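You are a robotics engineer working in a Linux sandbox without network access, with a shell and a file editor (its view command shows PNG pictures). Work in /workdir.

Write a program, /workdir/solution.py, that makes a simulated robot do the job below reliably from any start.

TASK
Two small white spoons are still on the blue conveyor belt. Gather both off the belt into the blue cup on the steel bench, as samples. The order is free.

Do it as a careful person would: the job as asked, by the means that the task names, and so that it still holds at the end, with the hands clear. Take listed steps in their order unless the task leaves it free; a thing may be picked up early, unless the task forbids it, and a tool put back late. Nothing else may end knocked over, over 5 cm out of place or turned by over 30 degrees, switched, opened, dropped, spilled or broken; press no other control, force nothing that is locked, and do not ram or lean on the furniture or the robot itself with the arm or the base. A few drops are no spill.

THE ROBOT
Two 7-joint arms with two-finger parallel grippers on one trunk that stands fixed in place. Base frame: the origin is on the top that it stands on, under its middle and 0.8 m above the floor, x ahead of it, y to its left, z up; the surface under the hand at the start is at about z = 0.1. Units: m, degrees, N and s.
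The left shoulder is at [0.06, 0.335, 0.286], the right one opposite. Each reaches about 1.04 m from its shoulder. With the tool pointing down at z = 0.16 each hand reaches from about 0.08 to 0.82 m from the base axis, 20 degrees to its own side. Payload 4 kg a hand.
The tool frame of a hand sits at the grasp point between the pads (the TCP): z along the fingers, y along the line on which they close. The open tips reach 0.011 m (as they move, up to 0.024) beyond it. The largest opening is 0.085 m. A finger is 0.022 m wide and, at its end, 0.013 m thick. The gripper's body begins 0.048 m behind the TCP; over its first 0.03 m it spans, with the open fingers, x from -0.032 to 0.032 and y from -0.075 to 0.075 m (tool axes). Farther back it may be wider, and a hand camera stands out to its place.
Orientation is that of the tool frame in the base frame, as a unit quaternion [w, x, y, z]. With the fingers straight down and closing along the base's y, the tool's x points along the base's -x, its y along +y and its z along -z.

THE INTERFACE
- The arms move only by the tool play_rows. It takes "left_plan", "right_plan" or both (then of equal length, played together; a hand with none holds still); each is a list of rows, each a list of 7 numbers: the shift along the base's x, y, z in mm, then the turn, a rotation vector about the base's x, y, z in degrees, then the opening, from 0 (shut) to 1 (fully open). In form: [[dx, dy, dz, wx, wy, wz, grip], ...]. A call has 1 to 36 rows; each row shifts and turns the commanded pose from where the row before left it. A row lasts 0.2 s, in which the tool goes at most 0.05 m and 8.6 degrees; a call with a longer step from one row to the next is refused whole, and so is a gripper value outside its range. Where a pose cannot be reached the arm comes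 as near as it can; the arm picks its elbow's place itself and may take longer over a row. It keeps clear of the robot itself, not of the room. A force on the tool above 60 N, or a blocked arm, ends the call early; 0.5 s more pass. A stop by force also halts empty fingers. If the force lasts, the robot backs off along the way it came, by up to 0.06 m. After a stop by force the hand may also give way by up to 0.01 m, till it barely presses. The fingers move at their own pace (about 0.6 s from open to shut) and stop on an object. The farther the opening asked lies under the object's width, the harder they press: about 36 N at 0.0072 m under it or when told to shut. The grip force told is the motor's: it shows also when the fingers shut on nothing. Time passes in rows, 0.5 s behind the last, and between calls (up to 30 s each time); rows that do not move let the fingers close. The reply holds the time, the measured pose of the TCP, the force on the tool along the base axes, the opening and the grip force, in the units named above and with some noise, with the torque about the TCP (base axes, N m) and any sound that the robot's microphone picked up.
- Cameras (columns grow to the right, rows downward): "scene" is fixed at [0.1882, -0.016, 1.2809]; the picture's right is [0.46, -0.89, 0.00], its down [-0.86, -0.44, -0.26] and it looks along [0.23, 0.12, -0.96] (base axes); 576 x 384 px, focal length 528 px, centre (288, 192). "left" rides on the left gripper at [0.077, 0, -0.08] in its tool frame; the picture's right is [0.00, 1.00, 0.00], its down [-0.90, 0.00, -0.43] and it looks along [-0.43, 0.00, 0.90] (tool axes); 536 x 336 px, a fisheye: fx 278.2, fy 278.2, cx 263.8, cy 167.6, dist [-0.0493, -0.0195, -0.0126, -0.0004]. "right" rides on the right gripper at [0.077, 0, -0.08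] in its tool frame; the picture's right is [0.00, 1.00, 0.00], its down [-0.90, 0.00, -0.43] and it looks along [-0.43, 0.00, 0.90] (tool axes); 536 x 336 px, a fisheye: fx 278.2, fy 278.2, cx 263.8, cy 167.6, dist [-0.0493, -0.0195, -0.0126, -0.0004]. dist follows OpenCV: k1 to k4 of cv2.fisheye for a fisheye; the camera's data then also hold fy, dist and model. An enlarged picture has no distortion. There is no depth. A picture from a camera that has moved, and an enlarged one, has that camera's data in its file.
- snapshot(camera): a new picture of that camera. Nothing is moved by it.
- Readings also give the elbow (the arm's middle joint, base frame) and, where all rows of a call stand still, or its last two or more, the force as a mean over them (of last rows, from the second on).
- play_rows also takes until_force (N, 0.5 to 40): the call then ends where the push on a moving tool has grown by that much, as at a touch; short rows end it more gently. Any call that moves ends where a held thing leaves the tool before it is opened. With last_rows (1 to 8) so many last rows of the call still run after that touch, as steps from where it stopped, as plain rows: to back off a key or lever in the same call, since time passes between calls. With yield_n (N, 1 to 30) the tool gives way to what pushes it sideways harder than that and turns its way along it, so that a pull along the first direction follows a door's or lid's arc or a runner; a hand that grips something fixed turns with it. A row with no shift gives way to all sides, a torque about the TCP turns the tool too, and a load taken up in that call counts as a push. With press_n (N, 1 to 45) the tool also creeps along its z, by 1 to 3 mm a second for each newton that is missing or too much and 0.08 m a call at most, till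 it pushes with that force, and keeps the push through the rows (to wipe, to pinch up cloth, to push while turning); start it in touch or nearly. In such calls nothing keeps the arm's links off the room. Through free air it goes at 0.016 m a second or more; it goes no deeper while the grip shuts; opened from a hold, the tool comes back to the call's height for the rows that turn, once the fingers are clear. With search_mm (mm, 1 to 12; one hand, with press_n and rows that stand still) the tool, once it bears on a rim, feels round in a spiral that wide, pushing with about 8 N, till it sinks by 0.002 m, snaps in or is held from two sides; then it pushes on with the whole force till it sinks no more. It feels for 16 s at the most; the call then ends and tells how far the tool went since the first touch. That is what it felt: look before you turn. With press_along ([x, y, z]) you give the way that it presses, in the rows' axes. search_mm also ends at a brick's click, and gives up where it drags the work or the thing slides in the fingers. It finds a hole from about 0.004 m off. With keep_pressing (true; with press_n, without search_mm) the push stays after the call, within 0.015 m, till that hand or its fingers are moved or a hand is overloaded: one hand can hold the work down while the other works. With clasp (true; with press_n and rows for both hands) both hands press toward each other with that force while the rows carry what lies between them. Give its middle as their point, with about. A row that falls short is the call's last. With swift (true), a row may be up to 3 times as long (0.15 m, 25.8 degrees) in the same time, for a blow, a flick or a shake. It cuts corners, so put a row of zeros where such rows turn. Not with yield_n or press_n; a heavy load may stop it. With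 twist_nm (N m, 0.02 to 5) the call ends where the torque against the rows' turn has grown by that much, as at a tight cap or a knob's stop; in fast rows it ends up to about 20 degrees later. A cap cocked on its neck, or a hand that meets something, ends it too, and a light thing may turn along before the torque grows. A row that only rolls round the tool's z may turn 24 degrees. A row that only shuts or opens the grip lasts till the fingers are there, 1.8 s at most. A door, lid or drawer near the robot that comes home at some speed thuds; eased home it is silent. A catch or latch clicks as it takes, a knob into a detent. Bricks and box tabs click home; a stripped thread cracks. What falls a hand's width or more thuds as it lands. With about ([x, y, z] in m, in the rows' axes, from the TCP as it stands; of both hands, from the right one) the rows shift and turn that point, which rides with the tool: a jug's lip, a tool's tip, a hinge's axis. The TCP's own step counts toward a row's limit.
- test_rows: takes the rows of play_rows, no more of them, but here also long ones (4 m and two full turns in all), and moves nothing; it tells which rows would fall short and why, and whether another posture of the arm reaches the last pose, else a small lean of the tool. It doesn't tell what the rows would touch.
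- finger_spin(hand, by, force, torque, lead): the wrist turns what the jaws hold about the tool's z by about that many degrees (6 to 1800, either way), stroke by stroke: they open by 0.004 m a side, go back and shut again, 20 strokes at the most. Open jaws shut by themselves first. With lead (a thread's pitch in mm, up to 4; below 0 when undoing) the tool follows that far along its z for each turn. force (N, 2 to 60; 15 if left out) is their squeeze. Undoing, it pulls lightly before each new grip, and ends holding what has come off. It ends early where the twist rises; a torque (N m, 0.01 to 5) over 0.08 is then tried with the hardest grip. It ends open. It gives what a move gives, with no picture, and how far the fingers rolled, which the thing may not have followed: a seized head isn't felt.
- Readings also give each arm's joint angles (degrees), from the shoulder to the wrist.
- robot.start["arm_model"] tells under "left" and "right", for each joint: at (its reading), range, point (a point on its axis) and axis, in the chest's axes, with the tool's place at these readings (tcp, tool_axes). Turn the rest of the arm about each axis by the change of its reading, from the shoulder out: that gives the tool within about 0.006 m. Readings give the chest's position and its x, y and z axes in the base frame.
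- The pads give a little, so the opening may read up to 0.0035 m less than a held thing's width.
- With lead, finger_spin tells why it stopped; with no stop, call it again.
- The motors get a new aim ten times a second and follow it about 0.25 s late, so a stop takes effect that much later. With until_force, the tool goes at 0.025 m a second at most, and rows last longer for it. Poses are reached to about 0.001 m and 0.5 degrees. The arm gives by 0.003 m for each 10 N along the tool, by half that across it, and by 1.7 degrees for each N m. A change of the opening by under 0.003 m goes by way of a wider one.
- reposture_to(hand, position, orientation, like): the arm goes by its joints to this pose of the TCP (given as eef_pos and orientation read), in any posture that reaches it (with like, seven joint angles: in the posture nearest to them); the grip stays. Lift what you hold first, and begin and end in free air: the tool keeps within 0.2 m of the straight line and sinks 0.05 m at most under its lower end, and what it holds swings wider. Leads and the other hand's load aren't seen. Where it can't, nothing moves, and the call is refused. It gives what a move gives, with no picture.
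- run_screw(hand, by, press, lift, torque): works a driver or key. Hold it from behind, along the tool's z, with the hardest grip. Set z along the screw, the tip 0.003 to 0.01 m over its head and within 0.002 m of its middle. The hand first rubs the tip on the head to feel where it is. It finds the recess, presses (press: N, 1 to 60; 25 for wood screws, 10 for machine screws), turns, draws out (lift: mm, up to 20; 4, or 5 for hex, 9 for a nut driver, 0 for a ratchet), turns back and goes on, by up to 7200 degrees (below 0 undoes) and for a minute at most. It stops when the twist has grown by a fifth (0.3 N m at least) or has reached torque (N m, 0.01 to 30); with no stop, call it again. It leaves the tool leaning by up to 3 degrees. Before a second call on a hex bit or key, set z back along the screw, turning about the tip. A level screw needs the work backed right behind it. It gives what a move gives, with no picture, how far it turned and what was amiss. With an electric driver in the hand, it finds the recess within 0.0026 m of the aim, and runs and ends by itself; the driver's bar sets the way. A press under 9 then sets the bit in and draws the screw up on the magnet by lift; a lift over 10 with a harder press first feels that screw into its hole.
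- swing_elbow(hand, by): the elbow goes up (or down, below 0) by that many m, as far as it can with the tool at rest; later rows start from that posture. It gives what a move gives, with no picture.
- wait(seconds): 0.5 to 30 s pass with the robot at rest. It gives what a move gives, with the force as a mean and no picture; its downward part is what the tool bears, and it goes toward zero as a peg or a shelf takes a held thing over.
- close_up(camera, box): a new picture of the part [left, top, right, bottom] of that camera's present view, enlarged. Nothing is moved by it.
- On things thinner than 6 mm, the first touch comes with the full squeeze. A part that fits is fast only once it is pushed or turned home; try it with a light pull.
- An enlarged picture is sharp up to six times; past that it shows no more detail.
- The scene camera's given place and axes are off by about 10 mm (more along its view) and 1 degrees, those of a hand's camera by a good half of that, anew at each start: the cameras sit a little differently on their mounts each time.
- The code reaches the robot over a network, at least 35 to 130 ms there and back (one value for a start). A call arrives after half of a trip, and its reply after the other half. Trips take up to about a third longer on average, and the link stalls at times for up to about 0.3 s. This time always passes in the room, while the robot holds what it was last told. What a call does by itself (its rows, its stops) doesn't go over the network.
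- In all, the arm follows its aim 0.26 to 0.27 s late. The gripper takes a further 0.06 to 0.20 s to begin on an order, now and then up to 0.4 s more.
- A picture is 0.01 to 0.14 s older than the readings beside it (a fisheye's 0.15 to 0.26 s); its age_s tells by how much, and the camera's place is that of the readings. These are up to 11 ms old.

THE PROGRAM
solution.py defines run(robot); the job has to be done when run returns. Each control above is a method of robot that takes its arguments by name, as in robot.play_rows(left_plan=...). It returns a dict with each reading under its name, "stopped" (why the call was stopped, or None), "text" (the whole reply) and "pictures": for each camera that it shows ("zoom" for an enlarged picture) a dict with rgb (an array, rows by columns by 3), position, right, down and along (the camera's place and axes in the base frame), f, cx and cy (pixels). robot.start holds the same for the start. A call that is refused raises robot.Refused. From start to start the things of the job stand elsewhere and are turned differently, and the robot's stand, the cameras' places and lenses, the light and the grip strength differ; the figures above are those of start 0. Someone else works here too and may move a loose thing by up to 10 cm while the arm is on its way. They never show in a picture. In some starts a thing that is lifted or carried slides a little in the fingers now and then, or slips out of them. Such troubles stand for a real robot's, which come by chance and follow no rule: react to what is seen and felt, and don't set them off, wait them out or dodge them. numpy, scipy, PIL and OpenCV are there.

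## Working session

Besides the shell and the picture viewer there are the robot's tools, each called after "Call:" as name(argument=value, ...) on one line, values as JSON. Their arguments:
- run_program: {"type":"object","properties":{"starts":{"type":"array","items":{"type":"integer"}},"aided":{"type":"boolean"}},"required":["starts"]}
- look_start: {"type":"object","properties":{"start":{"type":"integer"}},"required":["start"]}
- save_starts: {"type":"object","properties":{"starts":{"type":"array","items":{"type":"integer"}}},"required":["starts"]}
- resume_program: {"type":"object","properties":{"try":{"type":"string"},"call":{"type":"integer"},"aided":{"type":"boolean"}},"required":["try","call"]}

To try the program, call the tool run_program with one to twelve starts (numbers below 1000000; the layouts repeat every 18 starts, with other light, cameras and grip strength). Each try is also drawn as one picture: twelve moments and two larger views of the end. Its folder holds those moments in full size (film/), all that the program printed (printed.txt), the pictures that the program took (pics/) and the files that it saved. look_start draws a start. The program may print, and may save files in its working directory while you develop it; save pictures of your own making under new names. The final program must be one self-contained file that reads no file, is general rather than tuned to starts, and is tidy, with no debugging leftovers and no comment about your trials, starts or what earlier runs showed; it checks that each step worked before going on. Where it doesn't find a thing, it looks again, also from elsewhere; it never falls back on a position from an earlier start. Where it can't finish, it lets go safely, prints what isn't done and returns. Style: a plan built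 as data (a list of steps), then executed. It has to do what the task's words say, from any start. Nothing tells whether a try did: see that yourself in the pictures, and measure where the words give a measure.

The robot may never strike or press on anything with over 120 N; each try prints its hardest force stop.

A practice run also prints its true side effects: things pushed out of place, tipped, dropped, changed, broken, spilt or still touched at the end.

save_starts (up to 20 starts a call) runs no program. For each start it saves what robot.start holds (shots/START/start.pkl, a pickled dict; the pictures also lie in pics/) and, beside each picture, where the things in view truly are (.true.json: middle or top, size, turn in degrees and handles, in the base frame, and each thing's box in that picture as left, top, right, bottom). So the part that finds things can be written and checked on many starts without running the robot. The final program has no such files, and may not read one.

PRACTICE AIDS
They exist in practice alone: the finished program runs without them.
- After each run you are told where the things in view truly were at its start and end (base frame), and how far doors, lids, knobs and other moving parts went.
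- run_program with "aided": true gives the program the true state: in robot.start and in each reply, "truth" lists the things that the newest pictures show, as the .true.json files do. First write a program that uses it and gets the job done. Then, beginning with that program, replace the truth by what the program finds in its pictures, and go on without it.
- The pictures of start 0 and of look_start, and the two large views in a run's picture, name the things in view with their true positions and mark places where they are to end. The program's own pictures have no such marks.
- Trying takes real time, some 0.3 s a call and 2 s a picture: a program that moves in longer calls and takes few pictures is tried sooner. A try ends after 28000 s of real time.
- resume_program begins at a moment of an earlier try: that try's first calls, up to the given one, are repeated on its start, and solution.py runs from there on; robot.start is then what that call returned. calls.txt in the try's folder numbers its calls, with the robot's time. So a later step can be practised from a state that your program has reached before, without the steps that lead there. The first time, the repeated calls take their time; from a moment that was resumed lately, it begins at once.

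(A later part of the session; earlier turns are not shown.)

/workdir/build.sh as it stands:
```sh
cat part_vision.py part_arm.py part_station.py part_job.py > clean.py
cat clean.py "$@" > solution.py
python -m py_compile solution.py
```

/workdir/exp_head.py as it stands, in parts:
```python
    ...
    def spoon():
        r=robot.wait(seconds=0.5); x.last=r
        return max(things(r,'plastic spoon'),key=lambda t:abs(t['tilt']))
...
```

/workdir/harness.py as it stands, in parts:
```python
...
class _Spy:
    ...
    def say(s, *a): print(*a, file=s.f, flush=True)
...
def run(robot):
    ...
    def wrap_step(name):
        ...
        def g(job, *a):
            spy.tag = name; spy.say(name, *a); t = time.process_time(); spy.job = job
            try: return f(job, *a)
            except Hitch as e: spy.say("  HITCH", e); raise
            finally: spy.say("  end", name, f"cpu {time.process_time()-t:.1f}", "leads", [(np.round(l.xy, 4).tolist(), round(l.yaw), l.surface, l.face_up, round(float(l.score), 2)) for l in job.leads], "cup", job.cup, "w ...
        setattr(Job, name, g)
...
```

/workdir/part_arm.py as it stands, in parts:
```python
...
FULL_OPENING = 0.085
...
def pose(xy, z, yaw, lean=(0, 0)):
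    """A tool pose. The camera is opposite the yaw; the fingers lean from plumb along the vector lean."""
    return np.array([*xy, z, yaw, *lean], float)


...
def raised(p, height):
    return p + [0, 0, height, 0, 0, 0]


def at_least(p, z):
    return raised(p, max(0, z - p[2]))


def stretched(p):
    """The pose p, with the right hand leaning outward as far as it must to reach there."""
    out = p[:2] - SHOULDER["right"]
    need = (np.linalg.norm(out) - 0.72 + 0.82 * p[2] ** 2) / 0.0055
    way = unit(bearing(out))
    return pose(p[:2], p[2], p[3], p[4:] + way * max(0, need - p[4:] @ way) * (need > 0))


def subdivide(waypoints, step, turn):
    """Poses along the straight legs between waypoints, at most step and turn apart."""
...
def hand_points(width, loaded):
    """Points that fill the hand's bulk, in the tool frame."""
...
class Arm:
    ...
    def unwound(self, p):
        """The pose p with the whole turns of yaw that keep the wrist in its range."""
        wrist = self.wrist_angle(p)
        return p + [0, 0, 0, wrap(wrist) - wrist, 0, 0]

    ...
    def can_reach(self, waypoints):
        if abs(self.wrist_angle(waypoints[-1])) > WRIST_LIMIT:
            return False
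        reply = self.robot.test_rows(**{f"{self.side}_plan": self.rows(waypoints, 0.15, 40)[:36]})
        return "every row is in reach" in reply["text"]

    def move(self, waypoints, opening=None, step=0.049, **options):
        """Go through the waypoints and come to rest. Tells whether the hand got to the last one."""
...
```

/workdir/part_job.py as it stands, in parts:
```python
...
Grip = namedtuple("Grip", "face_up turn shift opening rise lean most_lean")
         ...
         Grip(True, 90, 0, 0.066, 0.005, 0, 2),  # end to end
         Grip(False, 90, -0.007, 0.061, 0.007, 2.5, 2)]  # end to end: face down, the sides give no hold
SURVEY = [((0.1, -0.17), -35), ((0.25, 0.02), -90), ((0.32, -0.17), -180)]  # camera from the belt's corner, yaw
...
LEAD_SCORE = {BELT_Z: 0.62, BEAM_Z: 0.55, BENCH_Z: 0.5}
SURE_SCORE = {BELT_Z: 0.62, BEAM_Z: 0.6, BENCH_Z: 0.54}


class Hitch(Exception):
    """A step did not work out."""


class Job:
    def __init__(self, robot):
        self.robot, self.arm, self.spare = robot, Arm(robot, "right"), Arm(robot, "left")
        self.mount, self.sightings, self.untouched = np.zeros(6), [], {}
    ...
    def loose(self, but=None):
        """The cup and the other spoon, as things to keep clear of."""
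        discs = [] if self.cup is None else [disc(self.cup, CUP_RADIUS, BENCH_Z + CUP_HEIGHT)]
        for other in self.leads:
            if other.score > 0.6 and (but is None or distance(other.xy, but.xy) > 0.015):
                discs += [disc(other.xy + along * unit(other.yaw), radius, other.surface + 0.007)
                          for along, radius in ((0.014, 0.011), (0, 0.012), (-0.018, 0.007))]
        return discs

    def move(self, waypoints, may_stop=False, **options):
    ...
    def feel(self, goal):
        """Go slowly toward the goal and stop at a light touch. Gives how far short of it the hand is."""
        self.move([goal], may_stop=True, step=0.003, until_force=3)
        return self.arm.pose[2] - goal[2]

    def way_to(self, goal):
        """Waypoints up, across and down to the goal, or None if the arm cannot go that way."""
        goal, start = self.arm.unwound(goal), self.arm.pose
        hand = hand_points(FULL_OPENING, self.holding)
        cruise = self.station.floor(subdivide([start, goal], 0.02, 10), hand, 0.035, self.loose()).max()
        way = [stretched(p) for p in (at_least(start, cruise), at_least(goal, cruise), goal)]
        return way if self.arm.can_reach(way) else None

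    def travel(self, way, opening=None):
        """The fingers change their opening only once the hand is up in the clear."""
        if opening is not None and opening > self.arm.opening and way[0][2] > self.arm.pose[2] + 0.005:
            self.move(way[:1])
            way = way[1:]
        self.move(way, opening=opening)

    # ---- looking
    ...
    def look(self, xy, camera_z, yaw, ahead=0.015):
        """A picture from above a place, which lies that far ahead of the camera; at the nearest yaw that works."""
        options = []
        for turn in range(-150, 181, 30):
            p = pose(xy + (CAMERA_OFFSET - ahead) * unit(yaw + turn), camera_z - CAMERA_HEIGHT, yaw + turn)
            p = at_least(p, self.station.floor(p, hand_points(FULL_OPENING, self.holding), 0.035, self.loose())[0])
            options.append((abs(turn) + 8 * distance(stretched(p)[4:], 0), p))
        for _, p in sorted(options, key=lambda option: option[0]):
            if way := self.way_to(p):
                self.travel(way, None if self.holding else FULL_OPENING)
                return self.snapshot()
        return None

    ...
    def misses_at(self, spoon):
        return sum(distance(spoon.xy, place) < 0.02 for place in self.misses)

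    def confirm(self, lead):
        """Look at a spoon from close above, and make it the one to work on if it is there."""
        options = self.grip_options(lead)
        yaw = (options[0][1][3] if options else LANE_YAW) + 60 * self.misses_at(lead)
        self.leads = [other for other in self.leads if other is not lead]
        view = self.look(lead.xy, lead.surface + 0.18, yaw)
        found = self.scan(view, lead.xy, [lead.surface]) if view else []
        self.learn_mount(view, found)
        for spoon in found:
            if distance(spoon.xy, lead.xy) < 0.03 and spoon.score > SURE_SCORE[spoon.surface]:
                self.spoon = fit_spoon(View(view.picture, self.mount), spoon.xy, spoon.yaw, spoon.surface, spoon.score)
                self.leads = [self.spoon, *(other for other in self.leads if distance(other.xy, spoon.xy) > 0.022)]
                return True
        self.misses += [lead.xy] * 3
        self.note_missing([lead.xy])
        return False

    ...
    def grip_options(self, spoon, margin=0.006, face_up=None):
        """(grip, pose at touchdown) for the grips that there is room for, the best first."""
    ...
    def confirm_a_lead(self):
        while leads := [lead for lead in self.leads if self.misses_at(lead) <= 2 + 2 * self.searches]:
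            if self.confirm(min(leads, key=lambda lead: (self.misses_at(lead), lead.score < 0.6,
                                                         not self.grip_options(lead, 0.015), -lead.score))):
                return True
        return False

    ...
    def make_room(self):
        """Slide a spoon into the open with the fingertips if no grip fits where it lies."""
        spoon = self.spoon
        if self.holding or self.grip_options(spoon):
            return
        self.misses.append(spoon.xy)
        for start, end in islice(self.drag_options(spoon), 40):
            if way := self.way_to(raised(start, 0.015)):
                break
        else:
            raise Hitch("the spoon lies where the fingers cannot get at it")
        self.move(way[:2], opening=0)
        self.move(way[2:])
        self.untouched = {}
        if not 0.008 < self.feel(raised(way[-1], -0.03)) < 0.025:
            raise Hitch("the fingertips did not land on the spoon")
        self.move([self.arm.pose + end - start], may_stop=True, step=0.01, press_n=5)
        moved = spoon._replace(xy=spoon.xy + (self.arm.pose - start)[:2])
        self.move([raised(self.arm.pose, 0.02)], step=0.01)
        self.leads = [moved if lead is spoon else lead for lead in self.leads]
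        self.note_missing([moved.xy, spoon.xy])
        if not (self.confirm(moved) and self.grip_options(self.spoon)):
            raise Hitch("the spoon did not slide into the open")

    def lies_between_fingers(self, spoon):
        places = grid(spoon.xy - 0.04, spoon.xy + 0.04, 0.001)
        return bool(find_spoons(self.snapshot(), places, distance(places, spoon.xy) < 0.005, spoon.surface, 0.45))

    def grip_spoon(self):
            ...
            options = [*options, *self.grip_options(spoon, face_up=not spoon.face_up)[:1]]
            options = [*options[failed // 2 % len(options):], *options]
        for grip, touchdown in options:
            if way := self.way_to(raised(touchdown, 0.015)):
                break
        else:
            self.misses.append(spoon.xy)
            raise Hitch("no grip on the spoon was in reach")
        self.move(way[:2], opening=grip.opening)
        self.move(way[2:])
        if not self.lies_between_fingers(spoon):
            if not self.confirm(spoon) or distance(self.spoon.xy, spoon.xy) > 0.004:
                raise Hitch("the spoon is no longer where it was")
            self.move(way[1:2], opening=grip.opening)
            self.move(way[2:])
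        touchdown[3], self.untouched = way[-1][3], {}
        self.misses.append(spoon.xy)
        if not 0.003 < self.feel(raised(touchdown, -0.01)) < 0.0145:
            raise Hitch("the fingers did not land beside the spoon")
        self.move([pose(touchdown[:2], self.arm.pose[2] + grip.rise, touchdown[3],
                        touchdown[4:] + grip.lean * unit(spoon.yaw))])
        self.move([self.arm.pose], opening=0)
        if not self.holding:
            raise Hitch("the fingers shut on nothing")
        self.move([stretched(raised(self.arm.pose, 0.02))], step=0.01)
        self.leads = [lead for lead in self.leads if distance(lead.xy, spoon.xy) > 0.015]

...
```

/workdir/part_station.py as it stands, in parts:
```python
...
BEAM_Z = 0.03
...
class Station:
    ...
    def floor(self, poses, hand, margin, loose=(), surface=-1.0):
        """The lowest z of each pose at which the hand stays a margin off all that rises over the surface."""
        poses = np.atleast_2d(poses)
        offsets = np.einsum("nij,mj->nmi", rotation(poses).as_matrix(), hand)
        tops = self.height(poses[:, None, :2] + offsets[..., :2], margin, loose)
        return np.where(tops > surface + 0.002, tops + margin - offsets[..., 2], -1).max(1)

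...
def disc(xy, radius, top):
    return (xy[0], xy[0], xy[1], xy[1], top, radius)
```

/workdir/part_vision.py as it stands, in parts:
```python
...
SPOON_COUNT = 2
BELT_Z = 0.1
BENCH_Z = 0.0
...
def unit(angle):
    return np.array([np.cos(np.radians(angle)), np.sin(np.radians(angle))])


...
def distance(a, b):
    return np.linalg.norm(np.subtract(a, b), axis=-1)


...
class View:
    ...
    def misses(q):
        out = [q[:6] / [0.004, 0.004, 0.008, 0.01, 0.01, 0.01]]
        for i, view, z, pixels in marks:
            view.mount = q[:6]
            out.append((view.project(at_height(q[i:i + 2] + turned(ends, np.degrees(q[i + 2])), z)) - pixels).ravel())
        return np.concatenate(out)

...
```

View /workdir/m.png

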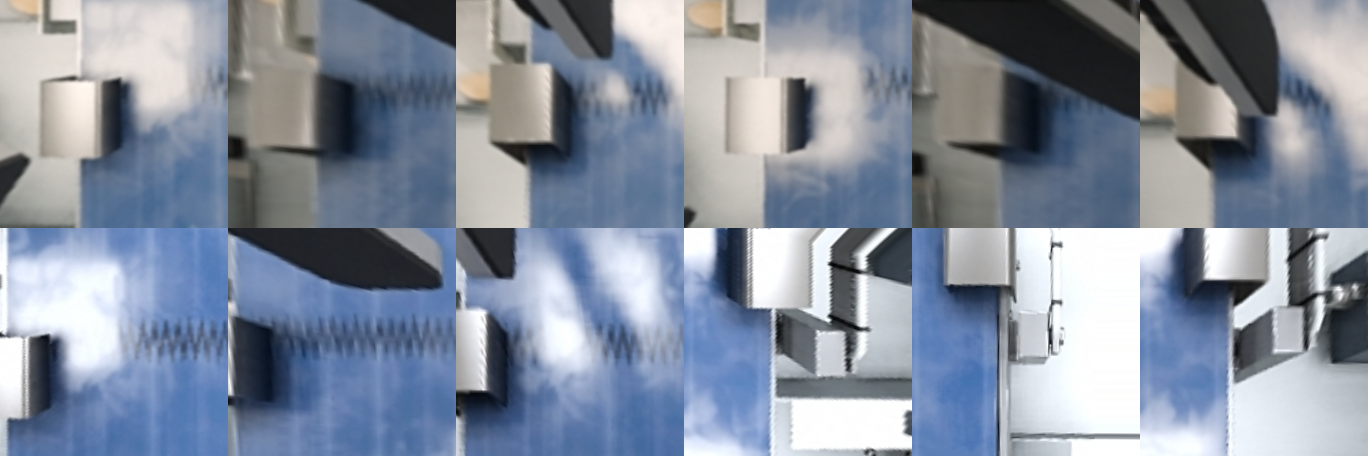

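```bash
cd /workdir && python - <<'E'
import re
s=open('part_job.py').read()
def rep(a,b,cnt=1):
    global s
    assert s.count(a)>=1,(a)
    assert cnt!=1 or s.count(a)==1,(a,s.count(a))
    s=s.replace(a,b)
rep("Grip(False, 90, -0.007, 0.061, 0.007, 2.5, 2)]","Grip(False, 90, -0.007, 0.061, 0.0055, 2, 2)]")
rep("SURE_SCORE = {BELT_Z: 0.62, BEAM_Z: 0.6, BENCH_Z: 0.54}","SURE_SCORE = {BELT_Z: 0.7, BEAM_Z: 0.6, BENCH_Z: 0.54}")
rep('''        for other in self.leads:
            if other.score > 0.6 and (but is None or distance(other.xy, but.xy) > 0.015):
                discs += [disc(other.xy + along * unit(other.yaw), radius, other.surface + 0.007)
                          for along, radius in ((0.014, 0.011), (0, 0.012), (-0.018, 0.007))]
        return discs
''','''        others = [lead for lead in self.leads if clearness(lead) > 0.06
                  and (but is None or distance(lead.xy, but.xy) > 0.015)]
        for other in sorted(others, key=clearness, reverse=True)[:max(0, SPOON_COUNT - self.in_cup - 1)]:
            discs += [disc(other.xy + along * unit(other.yaw), radius, other.surface + 0.007)
                      for along, radius in ((0.014, 0.011), (0, 0.012), (-0.018, 0.007))]
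        return discs
''')
rep('''class Hitch(Exception):
    """A step did not work out."""
''','''class Hitch(Exception):
    """A step did not work out."""


def clearness(spoon):
    return spoon.score - SURE_SCORE[spoon.surface]
''')
rep('''    def way_to(self, goal):
        """Waypoints up, across and down to the goal, or None if the arm cannot go that way."""
        goal, start = self.arm.unwound(goal), self.arm.pose
        hand = hand_points(FULL_OPENING, self.holding)
        cruise = self.station.floor(subdivide([start, goal], 0.02, 10), hand, 0.035, self.loose()).max()
        way = [stretched(p) for p in (at_least(start, cruise), at_least(goal, cruise), goal)]
        return way if self.arm.can_reach(way) else None

    def travel(self, way, opening=None):
        """The fingers change their opening only once the hand is up in the clear."""
        if opening is not None and opening > self.arm.opening and way[0][2] > self.arm.pose[2] + 0.005:
            self.move(way[:1])
            way = way[1:]
        self.move(way, opening=opening)
''','''    def way_to(self, goal, onward=()):
        """Waypoints up, across and down to the goal, or None if the arm cannot go there and on by these shifts."""
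        goal, start = self.arm.unwound(goal), self.arm.pose
        hand = hand_points(FULL_OPENING, self.holding)
        cruise = self.station.floor(subdivide([upright(start), goal], 0.02, 10), hand, 0.035, self.loose()).max()
        top = at_least(start, cruise)
        way = [stretched(p) for p in ((start + top) / 2, upright(top), at_least(goal, cruise), goal)]
        return way if self.arm.can_reach([*way, *(way[-1] + shift for shift in onward)]) else None

    def travel(self, way, opening):
        """Follow a way, with the fingers changing their opening only while the hand is up in the clear."""
        if opening == self.arm.opening:
            self.move(way)
            return
        if way[1][2] > self.arm.pose[2] + 0.005:
            self.move(way[:2])
        self.move(way[2:3], opening=opening)
        self.move(way[3:])
''')
rep("self.travel(way, None if self.holding else FULL_OPENING)","self.travel(way, 0 if self.holding else FULL_OPENING)")
rep('''        self.leads = [other for other in self.leads if other is not lead]
        view = self.look(lead.xy, lead.surface + 0.18, yaw)
''','''        view = self.look(lead.xy, lead.surface + 0.18, yaw)
        self.leads = [other for other in self.leads if distance(other.xy, lead.xy) > 0.05]
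''')
rep("if distance(spoon.xy, lead.xy) < 0.03 and spoon.score > SURE_SCORE[spoon.surface]:","if distance(spoon.xy, lead.xy) < 0.03 and clearness(spoon) > 0:")
rep('''            if self.confirm(min(leads, key=lambda lead: (self.misses_at(lead), lead.score < 0.6,
                                                         not self.grip_options(lead, 0.015), -lead.score))):''','''            if self.confirm(min(leads, key=lambda lead: (clearness(lead) < 0.06, self.misses_at(lead),
                                                         not self.grip_options(lead, 0.015), -lead.score))):''')
rep('''            if way := self.way_to(raised(start, 0.015)):
                break
        else:
            raise Hitch("the spoon lies where the fingers cannot get at it")
        self.move(way[:2], opening=0)
        self.move(way[2:])
''','''            hover = raised(start, 0.015)
            if way := self.way_to(hover, [start - hover, end - hover, raised(end, 0.02) - hover]):
                break
        else:
            raise Hitch("the spoon lies where the fingers cannot get at it")
        self.travel(way, 0)
''')
rep('''        self.move(way[:2], opening=grip.opening)
        self.move(way[2:])
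        if not self.lies_between_fingers(spoon):
            if not self.confirm(spoon) or distance(self.spoon.xy, spoon.xy) > 0.004:
                raise Hitch("the spoon is no longer where it was")
            self.move(way[1:2], opening=grip.opening)
            self.move(way[2:])
        touchdown[3], self.untouched = way[-1][3], {}
        self.misses.append(spoon.xy)
        if not 0.003 < self.feel(raised(touchdown, -0.01)) < 0.0145:
            raise Hitch("the fingers did not land beside the spoon")
        self.move([pose(touchdown[:2], self.arm.pose[2] + grip.rise, touchdown[3],
                        touchdown[4:] + grip.lean * unit(spoon.yaw))])
''','''        self.travel(way, grip.opening)
        if not self.lies_between_fingers(spoon):
            if not self.confirm(spoon) or distance(self.spoon.xy, spoon.xy) > 0.004:
                raise Hitch("the spoon is no longer where it was")
            self.travel([self.arm.pose, self.arm.pose, *way[2:]], grip.opening)
        touchdown[3], self.untouched = way[-1][3], {}
        self.misses.append(spoon.xy)
        if not 0.003 < self.feel(raised(touchdown, -0.01)) < 0.0145:
            raise Hitch("the fingers did not land beside the spoon")
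        z = np.clip(touchdown[2], self.arm.pose[2] - 0.0015, self.arm.pose[2] + 0.0005)
        self.move([pose(touchdown[:2], z + grip.rise, touchdown[3], touchdown[4:] + grip.lean * unit(spoon.yaw))])
''')
open('part_job.py','w').write(s)
s=open('part_arm.py').read()
rep('''def stretched(p):''','''def upright(p):
    return pose(p[:2], p[2], p[3])


def stretched(p):''')
open('part_arm.py','w').write(s)
s=open('harness.py').read()
rep('spy.tag = name; spy.say(name, *a);','spy.tag = name; spy.say(name, *[(np.round(l.xy,3),round(l.yaw),l.surface,round(float(l.score),2)) for l in a]);')
rep('''finally: spy.say("  end", name,''','''finally: (name in ("count_cup","make_room") and time.process_time()-t<0.05) or name=="find_spoon" or spy.say("  end", name,''')
rep('''*((job.station.belt, job.mount) if name in ("survey_belt", "confirm") else ())''','''*((np.round(job.station.belt,3), job.mount) if name in ("survey_belt",) else ())''')
rep('''(np.round(l.xy, 4).tolist(), round(l.yaw), l.surface, l.face_up, round(float(l.score), 2))''','''"%.3f %.3f %d z%g %s %.2f" % (*l.xy, l.yaw, l.surface, "U" if l.face_up else "D", l.score)''')
open('harness.py','w').write(s)
E
sh build.sh harness.py
```

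```text
(no output)
```

Call:
run_program(starts=[1,2,3,5,15,16], aided=true)

```text
start 1: the program ran to its end; ended at 146 s after 106 calls; force stops 0; side effects: none; picture: runs/013_start1/film.png
truly, at the start (base frame, m): plastic spoon middle [0.588, -0.038, 0.103], turned 22.0 degrees; sample cup middle [0.139, 0.003, 0.028], turned 12.0 degrees; plastic spoon middle [0.522, -0.039, 0.103], turned -87.0 degrees; encoder arm middle [0.381, 0.081, 0.129], turned to -0.0 degrees (shut 0.0, open 100.0); measuring wheel middle [0.365, 0.044, 0.132], turned to -0.0 degrees (shut 0.0, open 360.0); tub lid middle [0.35, 0.355, 0.056], turned -90.0 degrees; catch tray middle [0.304, -0.121, 0.025], turned -90.0 degrees; pressure knob middle [0.55, 0.484, 0.232], turned to 180.0 degrees (shut 0.0, open 180.0); batch tub middle [0.35, 0.355, 0.029], turned -90.0 degrees; scorched spoon middle [0.379, -0.395, 0.007], turned -93.0 degrees; air shut-off valve middle [0.55, 0.55, 0.231], turned to 90.0 degrees (shut 0.0, open 90.0); inspection dish middle [0.345, -0.425, 0.008], turned -90.0 degrees; sensor cable middle [0.692, -0.453, 0.14]; scorched spoon middle [0.314, -0.456, 0.007], turned 86.0 degrees
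truly, at the end (base frame, m): plastic spoon middle [0.143, 0.002, 0.007], turned 0.0 degrees; sample cup middle [0.136, 0.003, 0.028], turned 12.0 degrees; plastic spoon middle [0.149, 0.009, 0.013], turned -78.0 degrees; catch tray middle [0.304, -0.121, 0.025], turned -90.0 degrees; measuring wheel middle [0.365, 0.044, 0.132], turned to -0.0 degrees (shut 0.0, open 360.0); encoder arm middle [0.381, 0.081, 0.129], turned to -0.0 degrees (shut 0.0, open 100.0); air shut-off valve middle [0.55, 0.55, 0.231], turned to 90.0 degrees (shut 0.0, open 90.0); scorched spoon middle [0.379, -0.395, 0.007], turned -93.0 degrees; pressure knob middle [0.55, 0.484, 0.232], turned to 180.0 degrees (shut 0.0, open 180.0); spray bottle trigger middle [0.568, 0.734, 0.225], turned to -0.0 degrees (shut 0.0, open 20.0); inspection dish middle [0.345, -0.425, 0.008], turned -90.0 degrees; scrap cup middle [0.225, -0.435, 0.028], turned -90.0 degrees; scorched spoon middle [0.314, -0.456, 0.007], turned 86.0 degrees; pre-inked stamp middle [0.34, 0.7, 0.038], turned -90.0 degrees; main switch middle [0.371, -0.555, 0.082], turned to 90.0 degrees (shut 0.0, open 90.0); speed dial middle [0.295, -0.555, 0.083], turned to 0.0 degrees (shut 0.0, open 120.0)
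truly, parts that move: encoder arm turns from 0 (shut) to 100 (open) degrees: -0 at the start, -0 to -0 on the way, -0 at the end; measuring wheel turns from 0 (shut) to 360 (open) degrees: -0 at the start, -0 to -0 on the way, -0 at the end; pressure knob turns from 0 (shut) to 180 (open) degrees: 180 at the start, 180 to 180 on the way, 180 at the end; air shut-off valve turns from 0 (shut) to 90 (open) degrees: 90 at the start, 90 to 90 on the way, 90 at the end; spray bottle trigger turns from 0 (shut) to 20 (open) degrees: -0 at the start, -0 to -0 on the way, -0 at the end; front pusher slides from 0 (shut) to 60 (open) mm: 0 at the start, 0 to 0 on the way, 0 at the end; tare key slides from 0 (shut) to 2 (open) mm: -0 at the start, -0 to -0 on the way, -0 at the end; rear pusher slides from 0 (shut) to 60 (open) mm: 0 at the start, 0 to 0 on the way, 0 at the end
put spoon 1 in the cup: the fingers shut on nothing
put spoon 1 in the cup: the spoon did not slide into the open
Both spoons are in the cup and the belt is clear.

start 2: the program ran to its end; ended at 119 s after 87 calls; force stops 0; side effects: none; picture: runs/013_start2/film.png
truly, at the start (base frame, m): plastic spoon middle [0.538, -0.038, 0.103], turned 22.0 degrees; sample cup middle [0.455, 0.16, 0.028], turned 61.0 degrees; plastic spoon middle [0.64, -0.025, 0.103], turned 132.0 degrees; encoder arm middle [0.331, 0.081, 0.129], turned to -0.0 degrees (shut 0.0, open 100.0); measuring wheel middle [0.315, 0.044, 0.132], turned to -0.0 degrees (shut 0.0, open 360.0); pressure knob middle [0.5, 0.484, 0.232], turned to 180.0 degrees (shut 0.0, open 180.0); tub lid middle [0.3, 0.355, 0.056], turned -90.0 degrees; sensor cable middle [0.642, -0.453, 0.14]; batch tub middle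 [0.3, 0.355, 0.029], turned -90.0 degrees; air shut-off valve middle [0.5, 0.55, 0.231], turned to 90.0 degrees (shut 0.0, open 90.0); scorched spoon middle [0.329, -0.395, 0.007], turned -93.0 degrees; catch tray middle [0.254, -0.121, 0.025], turned -90.0 degrees; condensate cup middle [0.5, 0.489, 0.035], turned -90.0 degrees; valve cable middle [0.733, 0.33, 0.088]; inspection dish middle [0.295, -0.425, 0.008], turned -90.0 degrees; air hose middle [0.771, 0.325, 0.151]
truly, at the end (base frame, m): plastic spoon middle [0.465, 0.159, 0.007], turned 1.0 degrees; sample cup middle [0.457, 0.161, 0.028], turned 60.0 degrees; plastic spoon middle [0.44, 0.156, 0.014], turned 104.0 degrees; air shut-off valve middle [0.5, 0.55, 0.231], turned to 90.0 degrees (shut 0.0, open 90.0); scorched spoon middle [0.329, -0.395, 0.007], turned -93.0 degrees; pressure knob middle [0.5, 0.484, 0.232], turned to 180.0 degrees (shut 0.0, open 180.0); spray bottle trigger middle [0.518, 0.734, 0.225], turned to -0.0 degrees (shut 0.0, open 20.0); sensor cable middle [0.642, -0.453, 0.14]; inspection dish middle [0.295, -0.425, 0.008], turned -90.0 degrees; main switch middle [0.321, -0.555, 0.082], turned to 90.0 degrees (shut 0.0, open 90.0); catch tray middle [0.254, -0.121, 0.025], turned -90.0 degrees; scorched spoon middle [0.264, -0.456, 0.007], turned 86.0 degrees; speed dial middle [0.245, -0.555, 0.083], turned to 0.0 degrees (shut 0.0, open 120.0); measuring wheel middle [0.315, 0.044, 0.132], turned to -0.0 degrees (shut 0.0, open 360.0); scrap cup middle [0.175, -0.435, 0.028], turned -90.0 degrees; pre-inked stamp middle [0.29, 0.7, 0.038], turned -90.0 degrees
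truly, parts that move: encoder arm turns from 0 (shut) to 100 (open) degrees: -0 at the start, -0 to -0 on the way, -0 at the end; measuring wheel turns from 0 (shut) to 360 (open) degrees: -0 at the start, -0 to -0 on the way, -0 at the end; pressure knob turns from 0 (shut) to 180 (open) degrees: 180 at the start, 180 to 180 on the way, 180 at the end; air shut-off valve turns from 0 (shut) to 90 (open) degrees: 90 at the start, 90 to 90 on the way, 90 at the end; spray bottle trigger turns from 0 (shut) to 20 (open) degrees: -0 at the start, -0 to -0 on the way, -0 at the end; front pusher slides from 0 (shut) to 60 (open) mm: 0 at the start, 0 to 0 on the way, 0 at the end; rear pusher slides from 0 (shut) to 60 (open) mm: 0 at the start, 0 to 0 on the way, 0 at the end; main switch turns from 0 (shut) to 90 (open) degrees: 90 at the start, 90 to 90 on the way, 90 at the end
put spoon 1 in the cup: the spoon is no longer where it was
Both spoons are in the cup and the belt is clear.

start 3: the program ran to its end; ended at 307 s after 233 calls; force stops 0; side effects: none; picture: runs/013_start3/film.png
truly, at the start (base frame, m): plastic spoon middle [0.588, -0.038, 0.103], turned 22.0 degrees; sample cup middle [0.167, 0.193, 0.028], turned -158.0 degrees; plastic spoon middle [0.675, -0.197, 0.103], turned -46.0 degrees; encoder arm middle [0.381, 0.081, 0.129], turned to -0.0 degrees (shut 0.0, open 100.0); measuring wheel middle [0.365, 0.044, 0.132], turned to -0.0 degrees (shut 0.0, open 360.0); catch tray middle [0.304, -0.121, 0.025], turned -90.0 degrees; tub lid middle [0.35, 0.355, 0.056], turned -90.0 degrees; scorched spoon middle [0.379, -0.395, 0.007], turned -93.0 degrees; batch tub middle [0.35, 0.355, 0.029], turned -90.0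 degrees; inspection dish middle [0.345, -0.425, 0.008], turned -90.0 degrees; sensor cable middle [0.692, -0.453, 0.14]; pressure knob middle [0.55, 0.484, 0.232], turned to 180.0 degrees (shut 0.0, open 180.0)
truly, at the end (base frame, m): plastic spoon middle [0.159, 0.185, 0.007], turned 130.0 degrees; sample cup middle [0.166, 0.193, 0.028], turned -158.0 degrees; plastic spoon middle [0.176, 0.195, 0.007], turned -74.0 degrees; scorched spoon middle [0.379, -0.395, 0.007], turned -93.0 degrees; sensor cable middle [0.692, -0.453, 0.14]; main switch middle [0.371, -0.555, 0.082], turned to 90.0 degrees (shut 0.0, open 90.0); inspection dish middle [0.345, -0.425, 0.008], turned -90.0 degrees; air shut-off valve middle [0.55, 0.55, 0.231], turned to 90.0 degrees (shut 0.0, open 90.0); scorched spoon middle [0.314, -0.456, 0.007], turned 86.0 degrees; pressure knob middle [0.55, 0.484, 0.232], turned to 180.0 degrees (shut 0.0, open 180.0); speed dial middle [0.295, -0.555, 0.083], turned to 0.0 degrees (shut 0.0, open 120.0); spray bottle trigger middle [0.568, 0.734, 0.225], turned to -0.0 degrees (shut 0.0, open 20.0); scrap cup middle [0.225, -0.435, 0.028], turned -90.0 degrees; catch tray middle [0.304, -0.121, 0.025], turned -90.0 degrees; start button middle [0.222, -0.555, 0.074], slid to -0.0 (shut 0.0, open 0.004); direction switch middle [0.295, -0.625, 0.083], turned to 0.0 degrees (shut 0.0, open 60.0)
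truly, parts that move: encoder arm turns from 0 (shut) to 100 (open) degrees: -0 at the start, -0 to -0 on the way, -0 at the end; measuring wheel turns from 0 (shut) to 360 (open) degrees: -0 at the start, -0 to -0 on the way, -0 at the end; pressure knob turns from 0 (shut) to 180 (open) degrees: 180 at the start, 180 to 180 on the way, 180 at the end; air shut-off valve turns from 0 (shut) to 90 (open) degrees: 90 at the start, 90 to 90 on the way, 90 at the end; spray bottle trigger turns from 0 (shut) to 20 (open) degrees: -0 at the start, -0 to -0 on the way, -0 at the end; tare key slides from 0 (shut) to 2 (open) mm: -0 at the start, -0 to -0 on the way, -0 at the end; front pusher slides from 0 (shut) to 60 (open) mm: 0 at the start, 0 to 0 on the way, 0 at the end; main switch turns from 0 (shut) to 90 (open) degrees: 90 at the start, 90 to 90 on the way, 90 at the end
put spoon 1 in the cup: the spoon slipped out of the fingers
put spoon 1 in the cup: the spoon slipped out of the fingers
put spoon 1 in the cup: the spoon slipped out of the fingers
put spoon 1 in the cup: the spoon did not slide into the open
Both spoons are in the cup and the belt is clear.

start 5: the program ran to its end; ended at 131 s after 83 calls; force stops 0; side effects: none; picture: runs/013_start5/film.png
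truly, at the start (base frame, m): plastic spoon middle [0.587, -0.388, 0.103], turned 22.0 degrees; sample cup middle [0.109, -0.061, 0.028], turned -7.0 degrees; plastic spoon middle [0.687, -0.468, 0.103], turned -14.0 degrees; pressure knob middle [0.55, 0.134, 0.232], turned to 180.0 degrees (shut 0.0, open 180.0); encoder arm middle [0.381, -0.269, 0.129], turned to -0.0 degrees (shut 0.0, open 100.0); measuring wheel middle [0.365, -0.306, 0.132], turned to -0.0 degrees (shut 0.0, open 360.0); tub lid middle [0.35, 0.005, 0.056], turned -90.0 degrees; air shut-off valve middle [0.55, 0.2, 0.231], turned to 90.0 degrees (shut 0.0, open 90.0); batch tub middle [0.35, 0.005, 0.029], turned -90.0 degrees; catch tray middle [0.304, -0.471, 0.025], turned -90.0 degrees; condensate cup middle [0.55, 0.139, 0.035], turned -90.0 degrees; valve cable middle [0.783, -0.02, 0.088]; air hose middle [0.821, -0.025, 0.151]; bench scale middle [0.28, 0.15, 0.021], turned -90.0 degrees; tare key middle [0.212, 0.107, 0.036], slid to -0.0 (shut 0.0, open 0.002); scorched spoon middle [0.379, -0.745, 0.007], turned -93.0 degrees
truly, at the end (base frame, m): plastic spoon middle [0.119, -0.073, 0.007], turned 30.0 degrees; sample cup middle [0.109, -0.061, 0.028], turned -7.0 degrees; plastic spoon middle [0.095, -0.067, 0.01], turned 112.0 degrees; measuring wheel middle [0.365, -0.306, 0.132], turned to -0.0 degrees (shut 0.0, open 360.0); encoder arm middle [0.381, -0.269, 0.129], turned to -0.0 degrees (shut 0.0, open 100.0); catch tray middle [0.304, -0.471, 0.025], turned -90.0 degrees; sensor cable middle [0.692, -0.803, 0.14]; spray bottle trigger middle [0.568, 0.384, 0.225], turned to -0.0 degrees (shut 0.0, open 20.0); scorched spoon middle [0.379, -0.745, 0.007],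 turned -93.0 degrees
truly, parts that move: pressure knob turns from 0 (shut) to 180 (open) degrees: 180 at the start, 180 to 180 on the way, 180 at the end; encoder arm turns from 0 (shut) to 100 (open) degrees: -0 at the start, -0 to -0 on the way, -0 at the end; measuring wheel turns from 0 (shut) to 360 (open) degrees: -0 at the start, -0 to -0 on the way, -0 at the end; air shut-off valve turns from 0 (shut) to 90 (open) degrees: 90 at the start, 90 to 90 on the way, 90 at the end; tare key slides from 0 (shut) to 2 (open) mm: -0 at the start, -0 to -0 on the way, -0 at the end; spray bottle trigger turns from 0 (shut) to 20 (open) degrees: -0 at the start, -0 to -0 on the way, -0 at the end; main switch turns from 0 (shut) to 90 (open) degrees: 90 at the start, 90 to 90 on the way, 90 at the end; front pusher slides from 0 (shut) to 60 (open) mm: 0 at the start, 0 to 0 on the way, 0 at the end
put spoon 1 in the cup: the spoon is no longer where it was
Both spoons are in the cup and the belt is clear.

start 15: the program ran to its end; ended at 107 s after 73 calls; force stops 0; side effects: none; picture: runs/013_start15/film.png
truly, at the start (base frame, m): plastic spoon middle [0.538, 0.012, 0.103], turned 22.0 degrees; sample cup middle [0.176, 0.249, 0.028], turned -112.0 degrees; plastic spoon middle [0.569, -0.055, 0.103], turned -80.0 degrees; pressure knob middle [0.5, 0.534, 0.232], turned to 180.0 degrees (shut 0.0, open 180.0); air shut-off valve middle [0.5, 0.6, 0.231], turned to 90.0 degrees (shut 0.0, open 90.0); encoder arm middle [0.331, 0.131, 0.129], turned to -0.0 degrees (shut 0.0, open 100.0); measuring wheel middle [0.315, 0.094, 0.132], turned to -0.0 degrees (shut 0.0, open 360.0); tub lid middle [0.3, 0.405, 0.056], turned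 -90.0 degrees; batch tub middle [0.3, 0.405, 0.029], turned -90.0 degrees; air hose middle [0.771, 0.375, 0.151]; condensate cup middle [0.5, 0.539, 0.035], turned -90.0 degrees; catch tray middle [0.254, -0.071, 0.025], turned -90.0 degrees; valve cable middle [0.733, 0.38, 0.088]; sensor cable middle [0.642, -0.403, 0.14]; sensor cable middle [0.811, 0.314, 0.125]
truly, at the end (base frame, m): plastic spoon middle [0.183, 0.245, 0.014], turned 6.0 degrees; sample cup middle [0.176, 0.248, 0.028], turned -111.0 degrees; plastic spoon middle [0.181, 0.244, 0.007], turned -76.0 degrees; air shut-off valve middle [0.5, 0.6, 0.231], turned to 90.0 degrees (shut 0.0, open 90.0); pressure knob middle [0.5, 0.534, 0.232], turned to 180.0 degrees (shut 0.0, open 180.0); sensor cable middle [0.642, -0.403, 0.14]; scorched spoon middle [0.329, -0.345, 0.007], turned -93.0 degrees; spray bottle trigger middle [0.518, 0.784, 0.225], turned to -0.0 degrees (shut 0.0, open 20.0); inspection dish middle [0.295, -0.375, 0.008], turned -90.0 degrees; main switch middle [0.321, -0.505, 0.082], turned to 90.0 degrees (shut 0.0, open 90.0); scorched spoon middle [0.264, -0.406, 0.007], turned 86.0 degrees; catch tray middle [0.254, -0.071, 0.025], turned -90.0 degrees; scrap cup middle [0.175, -0.385, 0.028], turned -90.0 degrees; measuring wheel middle [0.315, 0.094, 0.132], turned to -0.0 degrees (shut 0.0, open 360.0); pre-inked stamp middle [0.29, 0.75, 0.038], turned -90.0 degrees; bench scale middle [0.23, 0.55, 0.021], turned -90.0 degrees
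truly, parts that move: pressure knob turns from 0 (shut) to 180 (open) degrees: 180 at the start, 180 to 180 on the way, 180 at the end; air shut-off valve turns from 0 (shut) to 90 (open) degrees: 90 at the start, 90 to 90 on the way, 90 at the end; encoder arm turns from 0 (shut) to 100 (open) degrees: -0 at the start, -0 to -0 on the way, -0 at the end; measuring wheel turns from 0 (shut) to 360 (open) degrees: -0 at the start, -0 to -0 on the way, -0 at the end; spray bottle trigger turns from 0 (shut) to 20 (open) degrees: -0 at the start, -0 to -0 on the way, -0 at the end; tare key slides from 0 (shut) to 2 (open) mm: -0 at the start, -0 to -0 on the way, -0 at the end; front pusher slides from 0 (shut) to 60 (open) mm: 0 at the start, 0 to 0 on the way, 0 at the end; main switch turns from 0 (shut) to 90 (open) degrees: 90 at the start, 90 to 90 on the way, 90 at the end
Both spoons are in the cup and the belt is clear.

start 16: the program ran to its end; ended at 131 s after 94 calls; force stops 0; side effects: none; picture: runs/013_start16/film.png
truly, at the start (base frame, m): plastic spoon middle [0.538, 0.012, 0.103], turned 22.0 degrees; sample cup middle [0.188, 0.242, 0.028], turned -67.0 degrees; plastic spoon middle [0.548, -0.098, 0.103], turned -29.0 degrees; encoder arm middle [0.331, 0.132, 0.129], turned to -0.0 degrees (shut 0.0, open 100.0); measuring wheel middle [0.315, 0.094, 0.132], turned to -0.0 degrees (shut 0.0, open 360.0); pressure knob middle [0.5, 0.534, 0.232], turned to 180.0 degrees (shut 0.0, open 180.0); tub lid middle [0.3, 0.405, 0.056], turned -90.0 degrees; catch tray middle [0.254, -0.071, 0.025], turned -90.0 degrees; air shut-off valve middle [0.5, 0.6, 0.231], turned to 90.0 degrees (shut 0.0, open 90.0); batch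 tub middle [0.3, 0.405, 0.029], turned -90.0 degrees; scorched spoon middle [0.329, -0.345, 0.007], turned -93.0 degrees
truly, at the end (base frame, m): plastic spoon middle [0.194, 0.236, 0.013], turned 0.0 degrees; sample cup middle [0.186, 0.241, 0.028], turned -68.0 degrees; plastic spoon middle [0.185, 0.246, 0.008], turned -92.0 degrees; air shut-off valve middle [0.5, 0.6, 0.231], turned to 90.0 degrees (shut 0.0, open 90.0); pressure knob middle [0.5, 0.534, 0.232], turned to 180.0 degrees (shut 0.0, open 180.0); scorched spoon middle [0.329, -0.345, 0.007], turned -93.0 degrees; sensor cable middle [0.642, -0.403, 0.14]; main switch middle [0.321, -0.505, 0.082], turned to 90.0 degrees (shut 0.0, open 90.0); inspection dish middle [0.295, -0.375, 0.008], turned -90.0 degrees; spray bottle trigger middle [0.517, 0.784, 0.225], turned to -0.0 degrees (shut 0.0, open 20.0); scorched spoon middle [0.264, -0.406, 0.007], turned 86.0 degrees; speed dial middle [0.245, -0.505, 0.083], turned to 0.0 degrees (shut 0.0, open 120.0); scrap cup middle [0.175, -0.385, 0.028], turned -90.0 degrees; catch tray middle [0.254, -0.071, 0.025], turned -90.0 degrees; start button middle [0.172, -0.505, 0.074], slid to -0.0 (shut 0.0, open 0.004); direction switch middle [0.245, -0.575, 0.083], turned to 0.0 degrees (shut 0.0, open 60.0)
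truly, parts that move: encoder arm turns from 0 (shut) to 100 (open) degrees: -0 at the start, -0 to -0 on the way, -0 at the end; measuring wheel turns from 0 (shut) to 360 (open) degrees: -0 at the start, -0 to -0 on the way, -0 at the end; pressure knob turns from 0 (shut) to 180 (open) degrees: 180 at the start, 180 to 180 on the way, 180 at the end; air shut-off valve turns from 0 (shut) to 90 (open) degrees: 90 at the start, 90 to 90 on the way, 90 at the end; spray bottle trigger turns from 0 (shut) to 20 (open) degrees: -0 at the start, -0 to -0 on the way, -0 at the end; tare key slides from 0 (shut) to 2 (open) mm: -0 at the start, -0 to -0 on the way, -0 at the end; main switch turns from 0 (shut) to 90 (open) degrees: 90 at the start, 90 to 90 on the way, 90 at the end; speed dial turns from 0 (shut) to 120 (open) degrees: 0 at the start, 0 to 0 on the way, 0 at the end
put spoon 2 in the cup: the spoon is no longer where it was
Both spoons are in the cup and the belt is clear.
```

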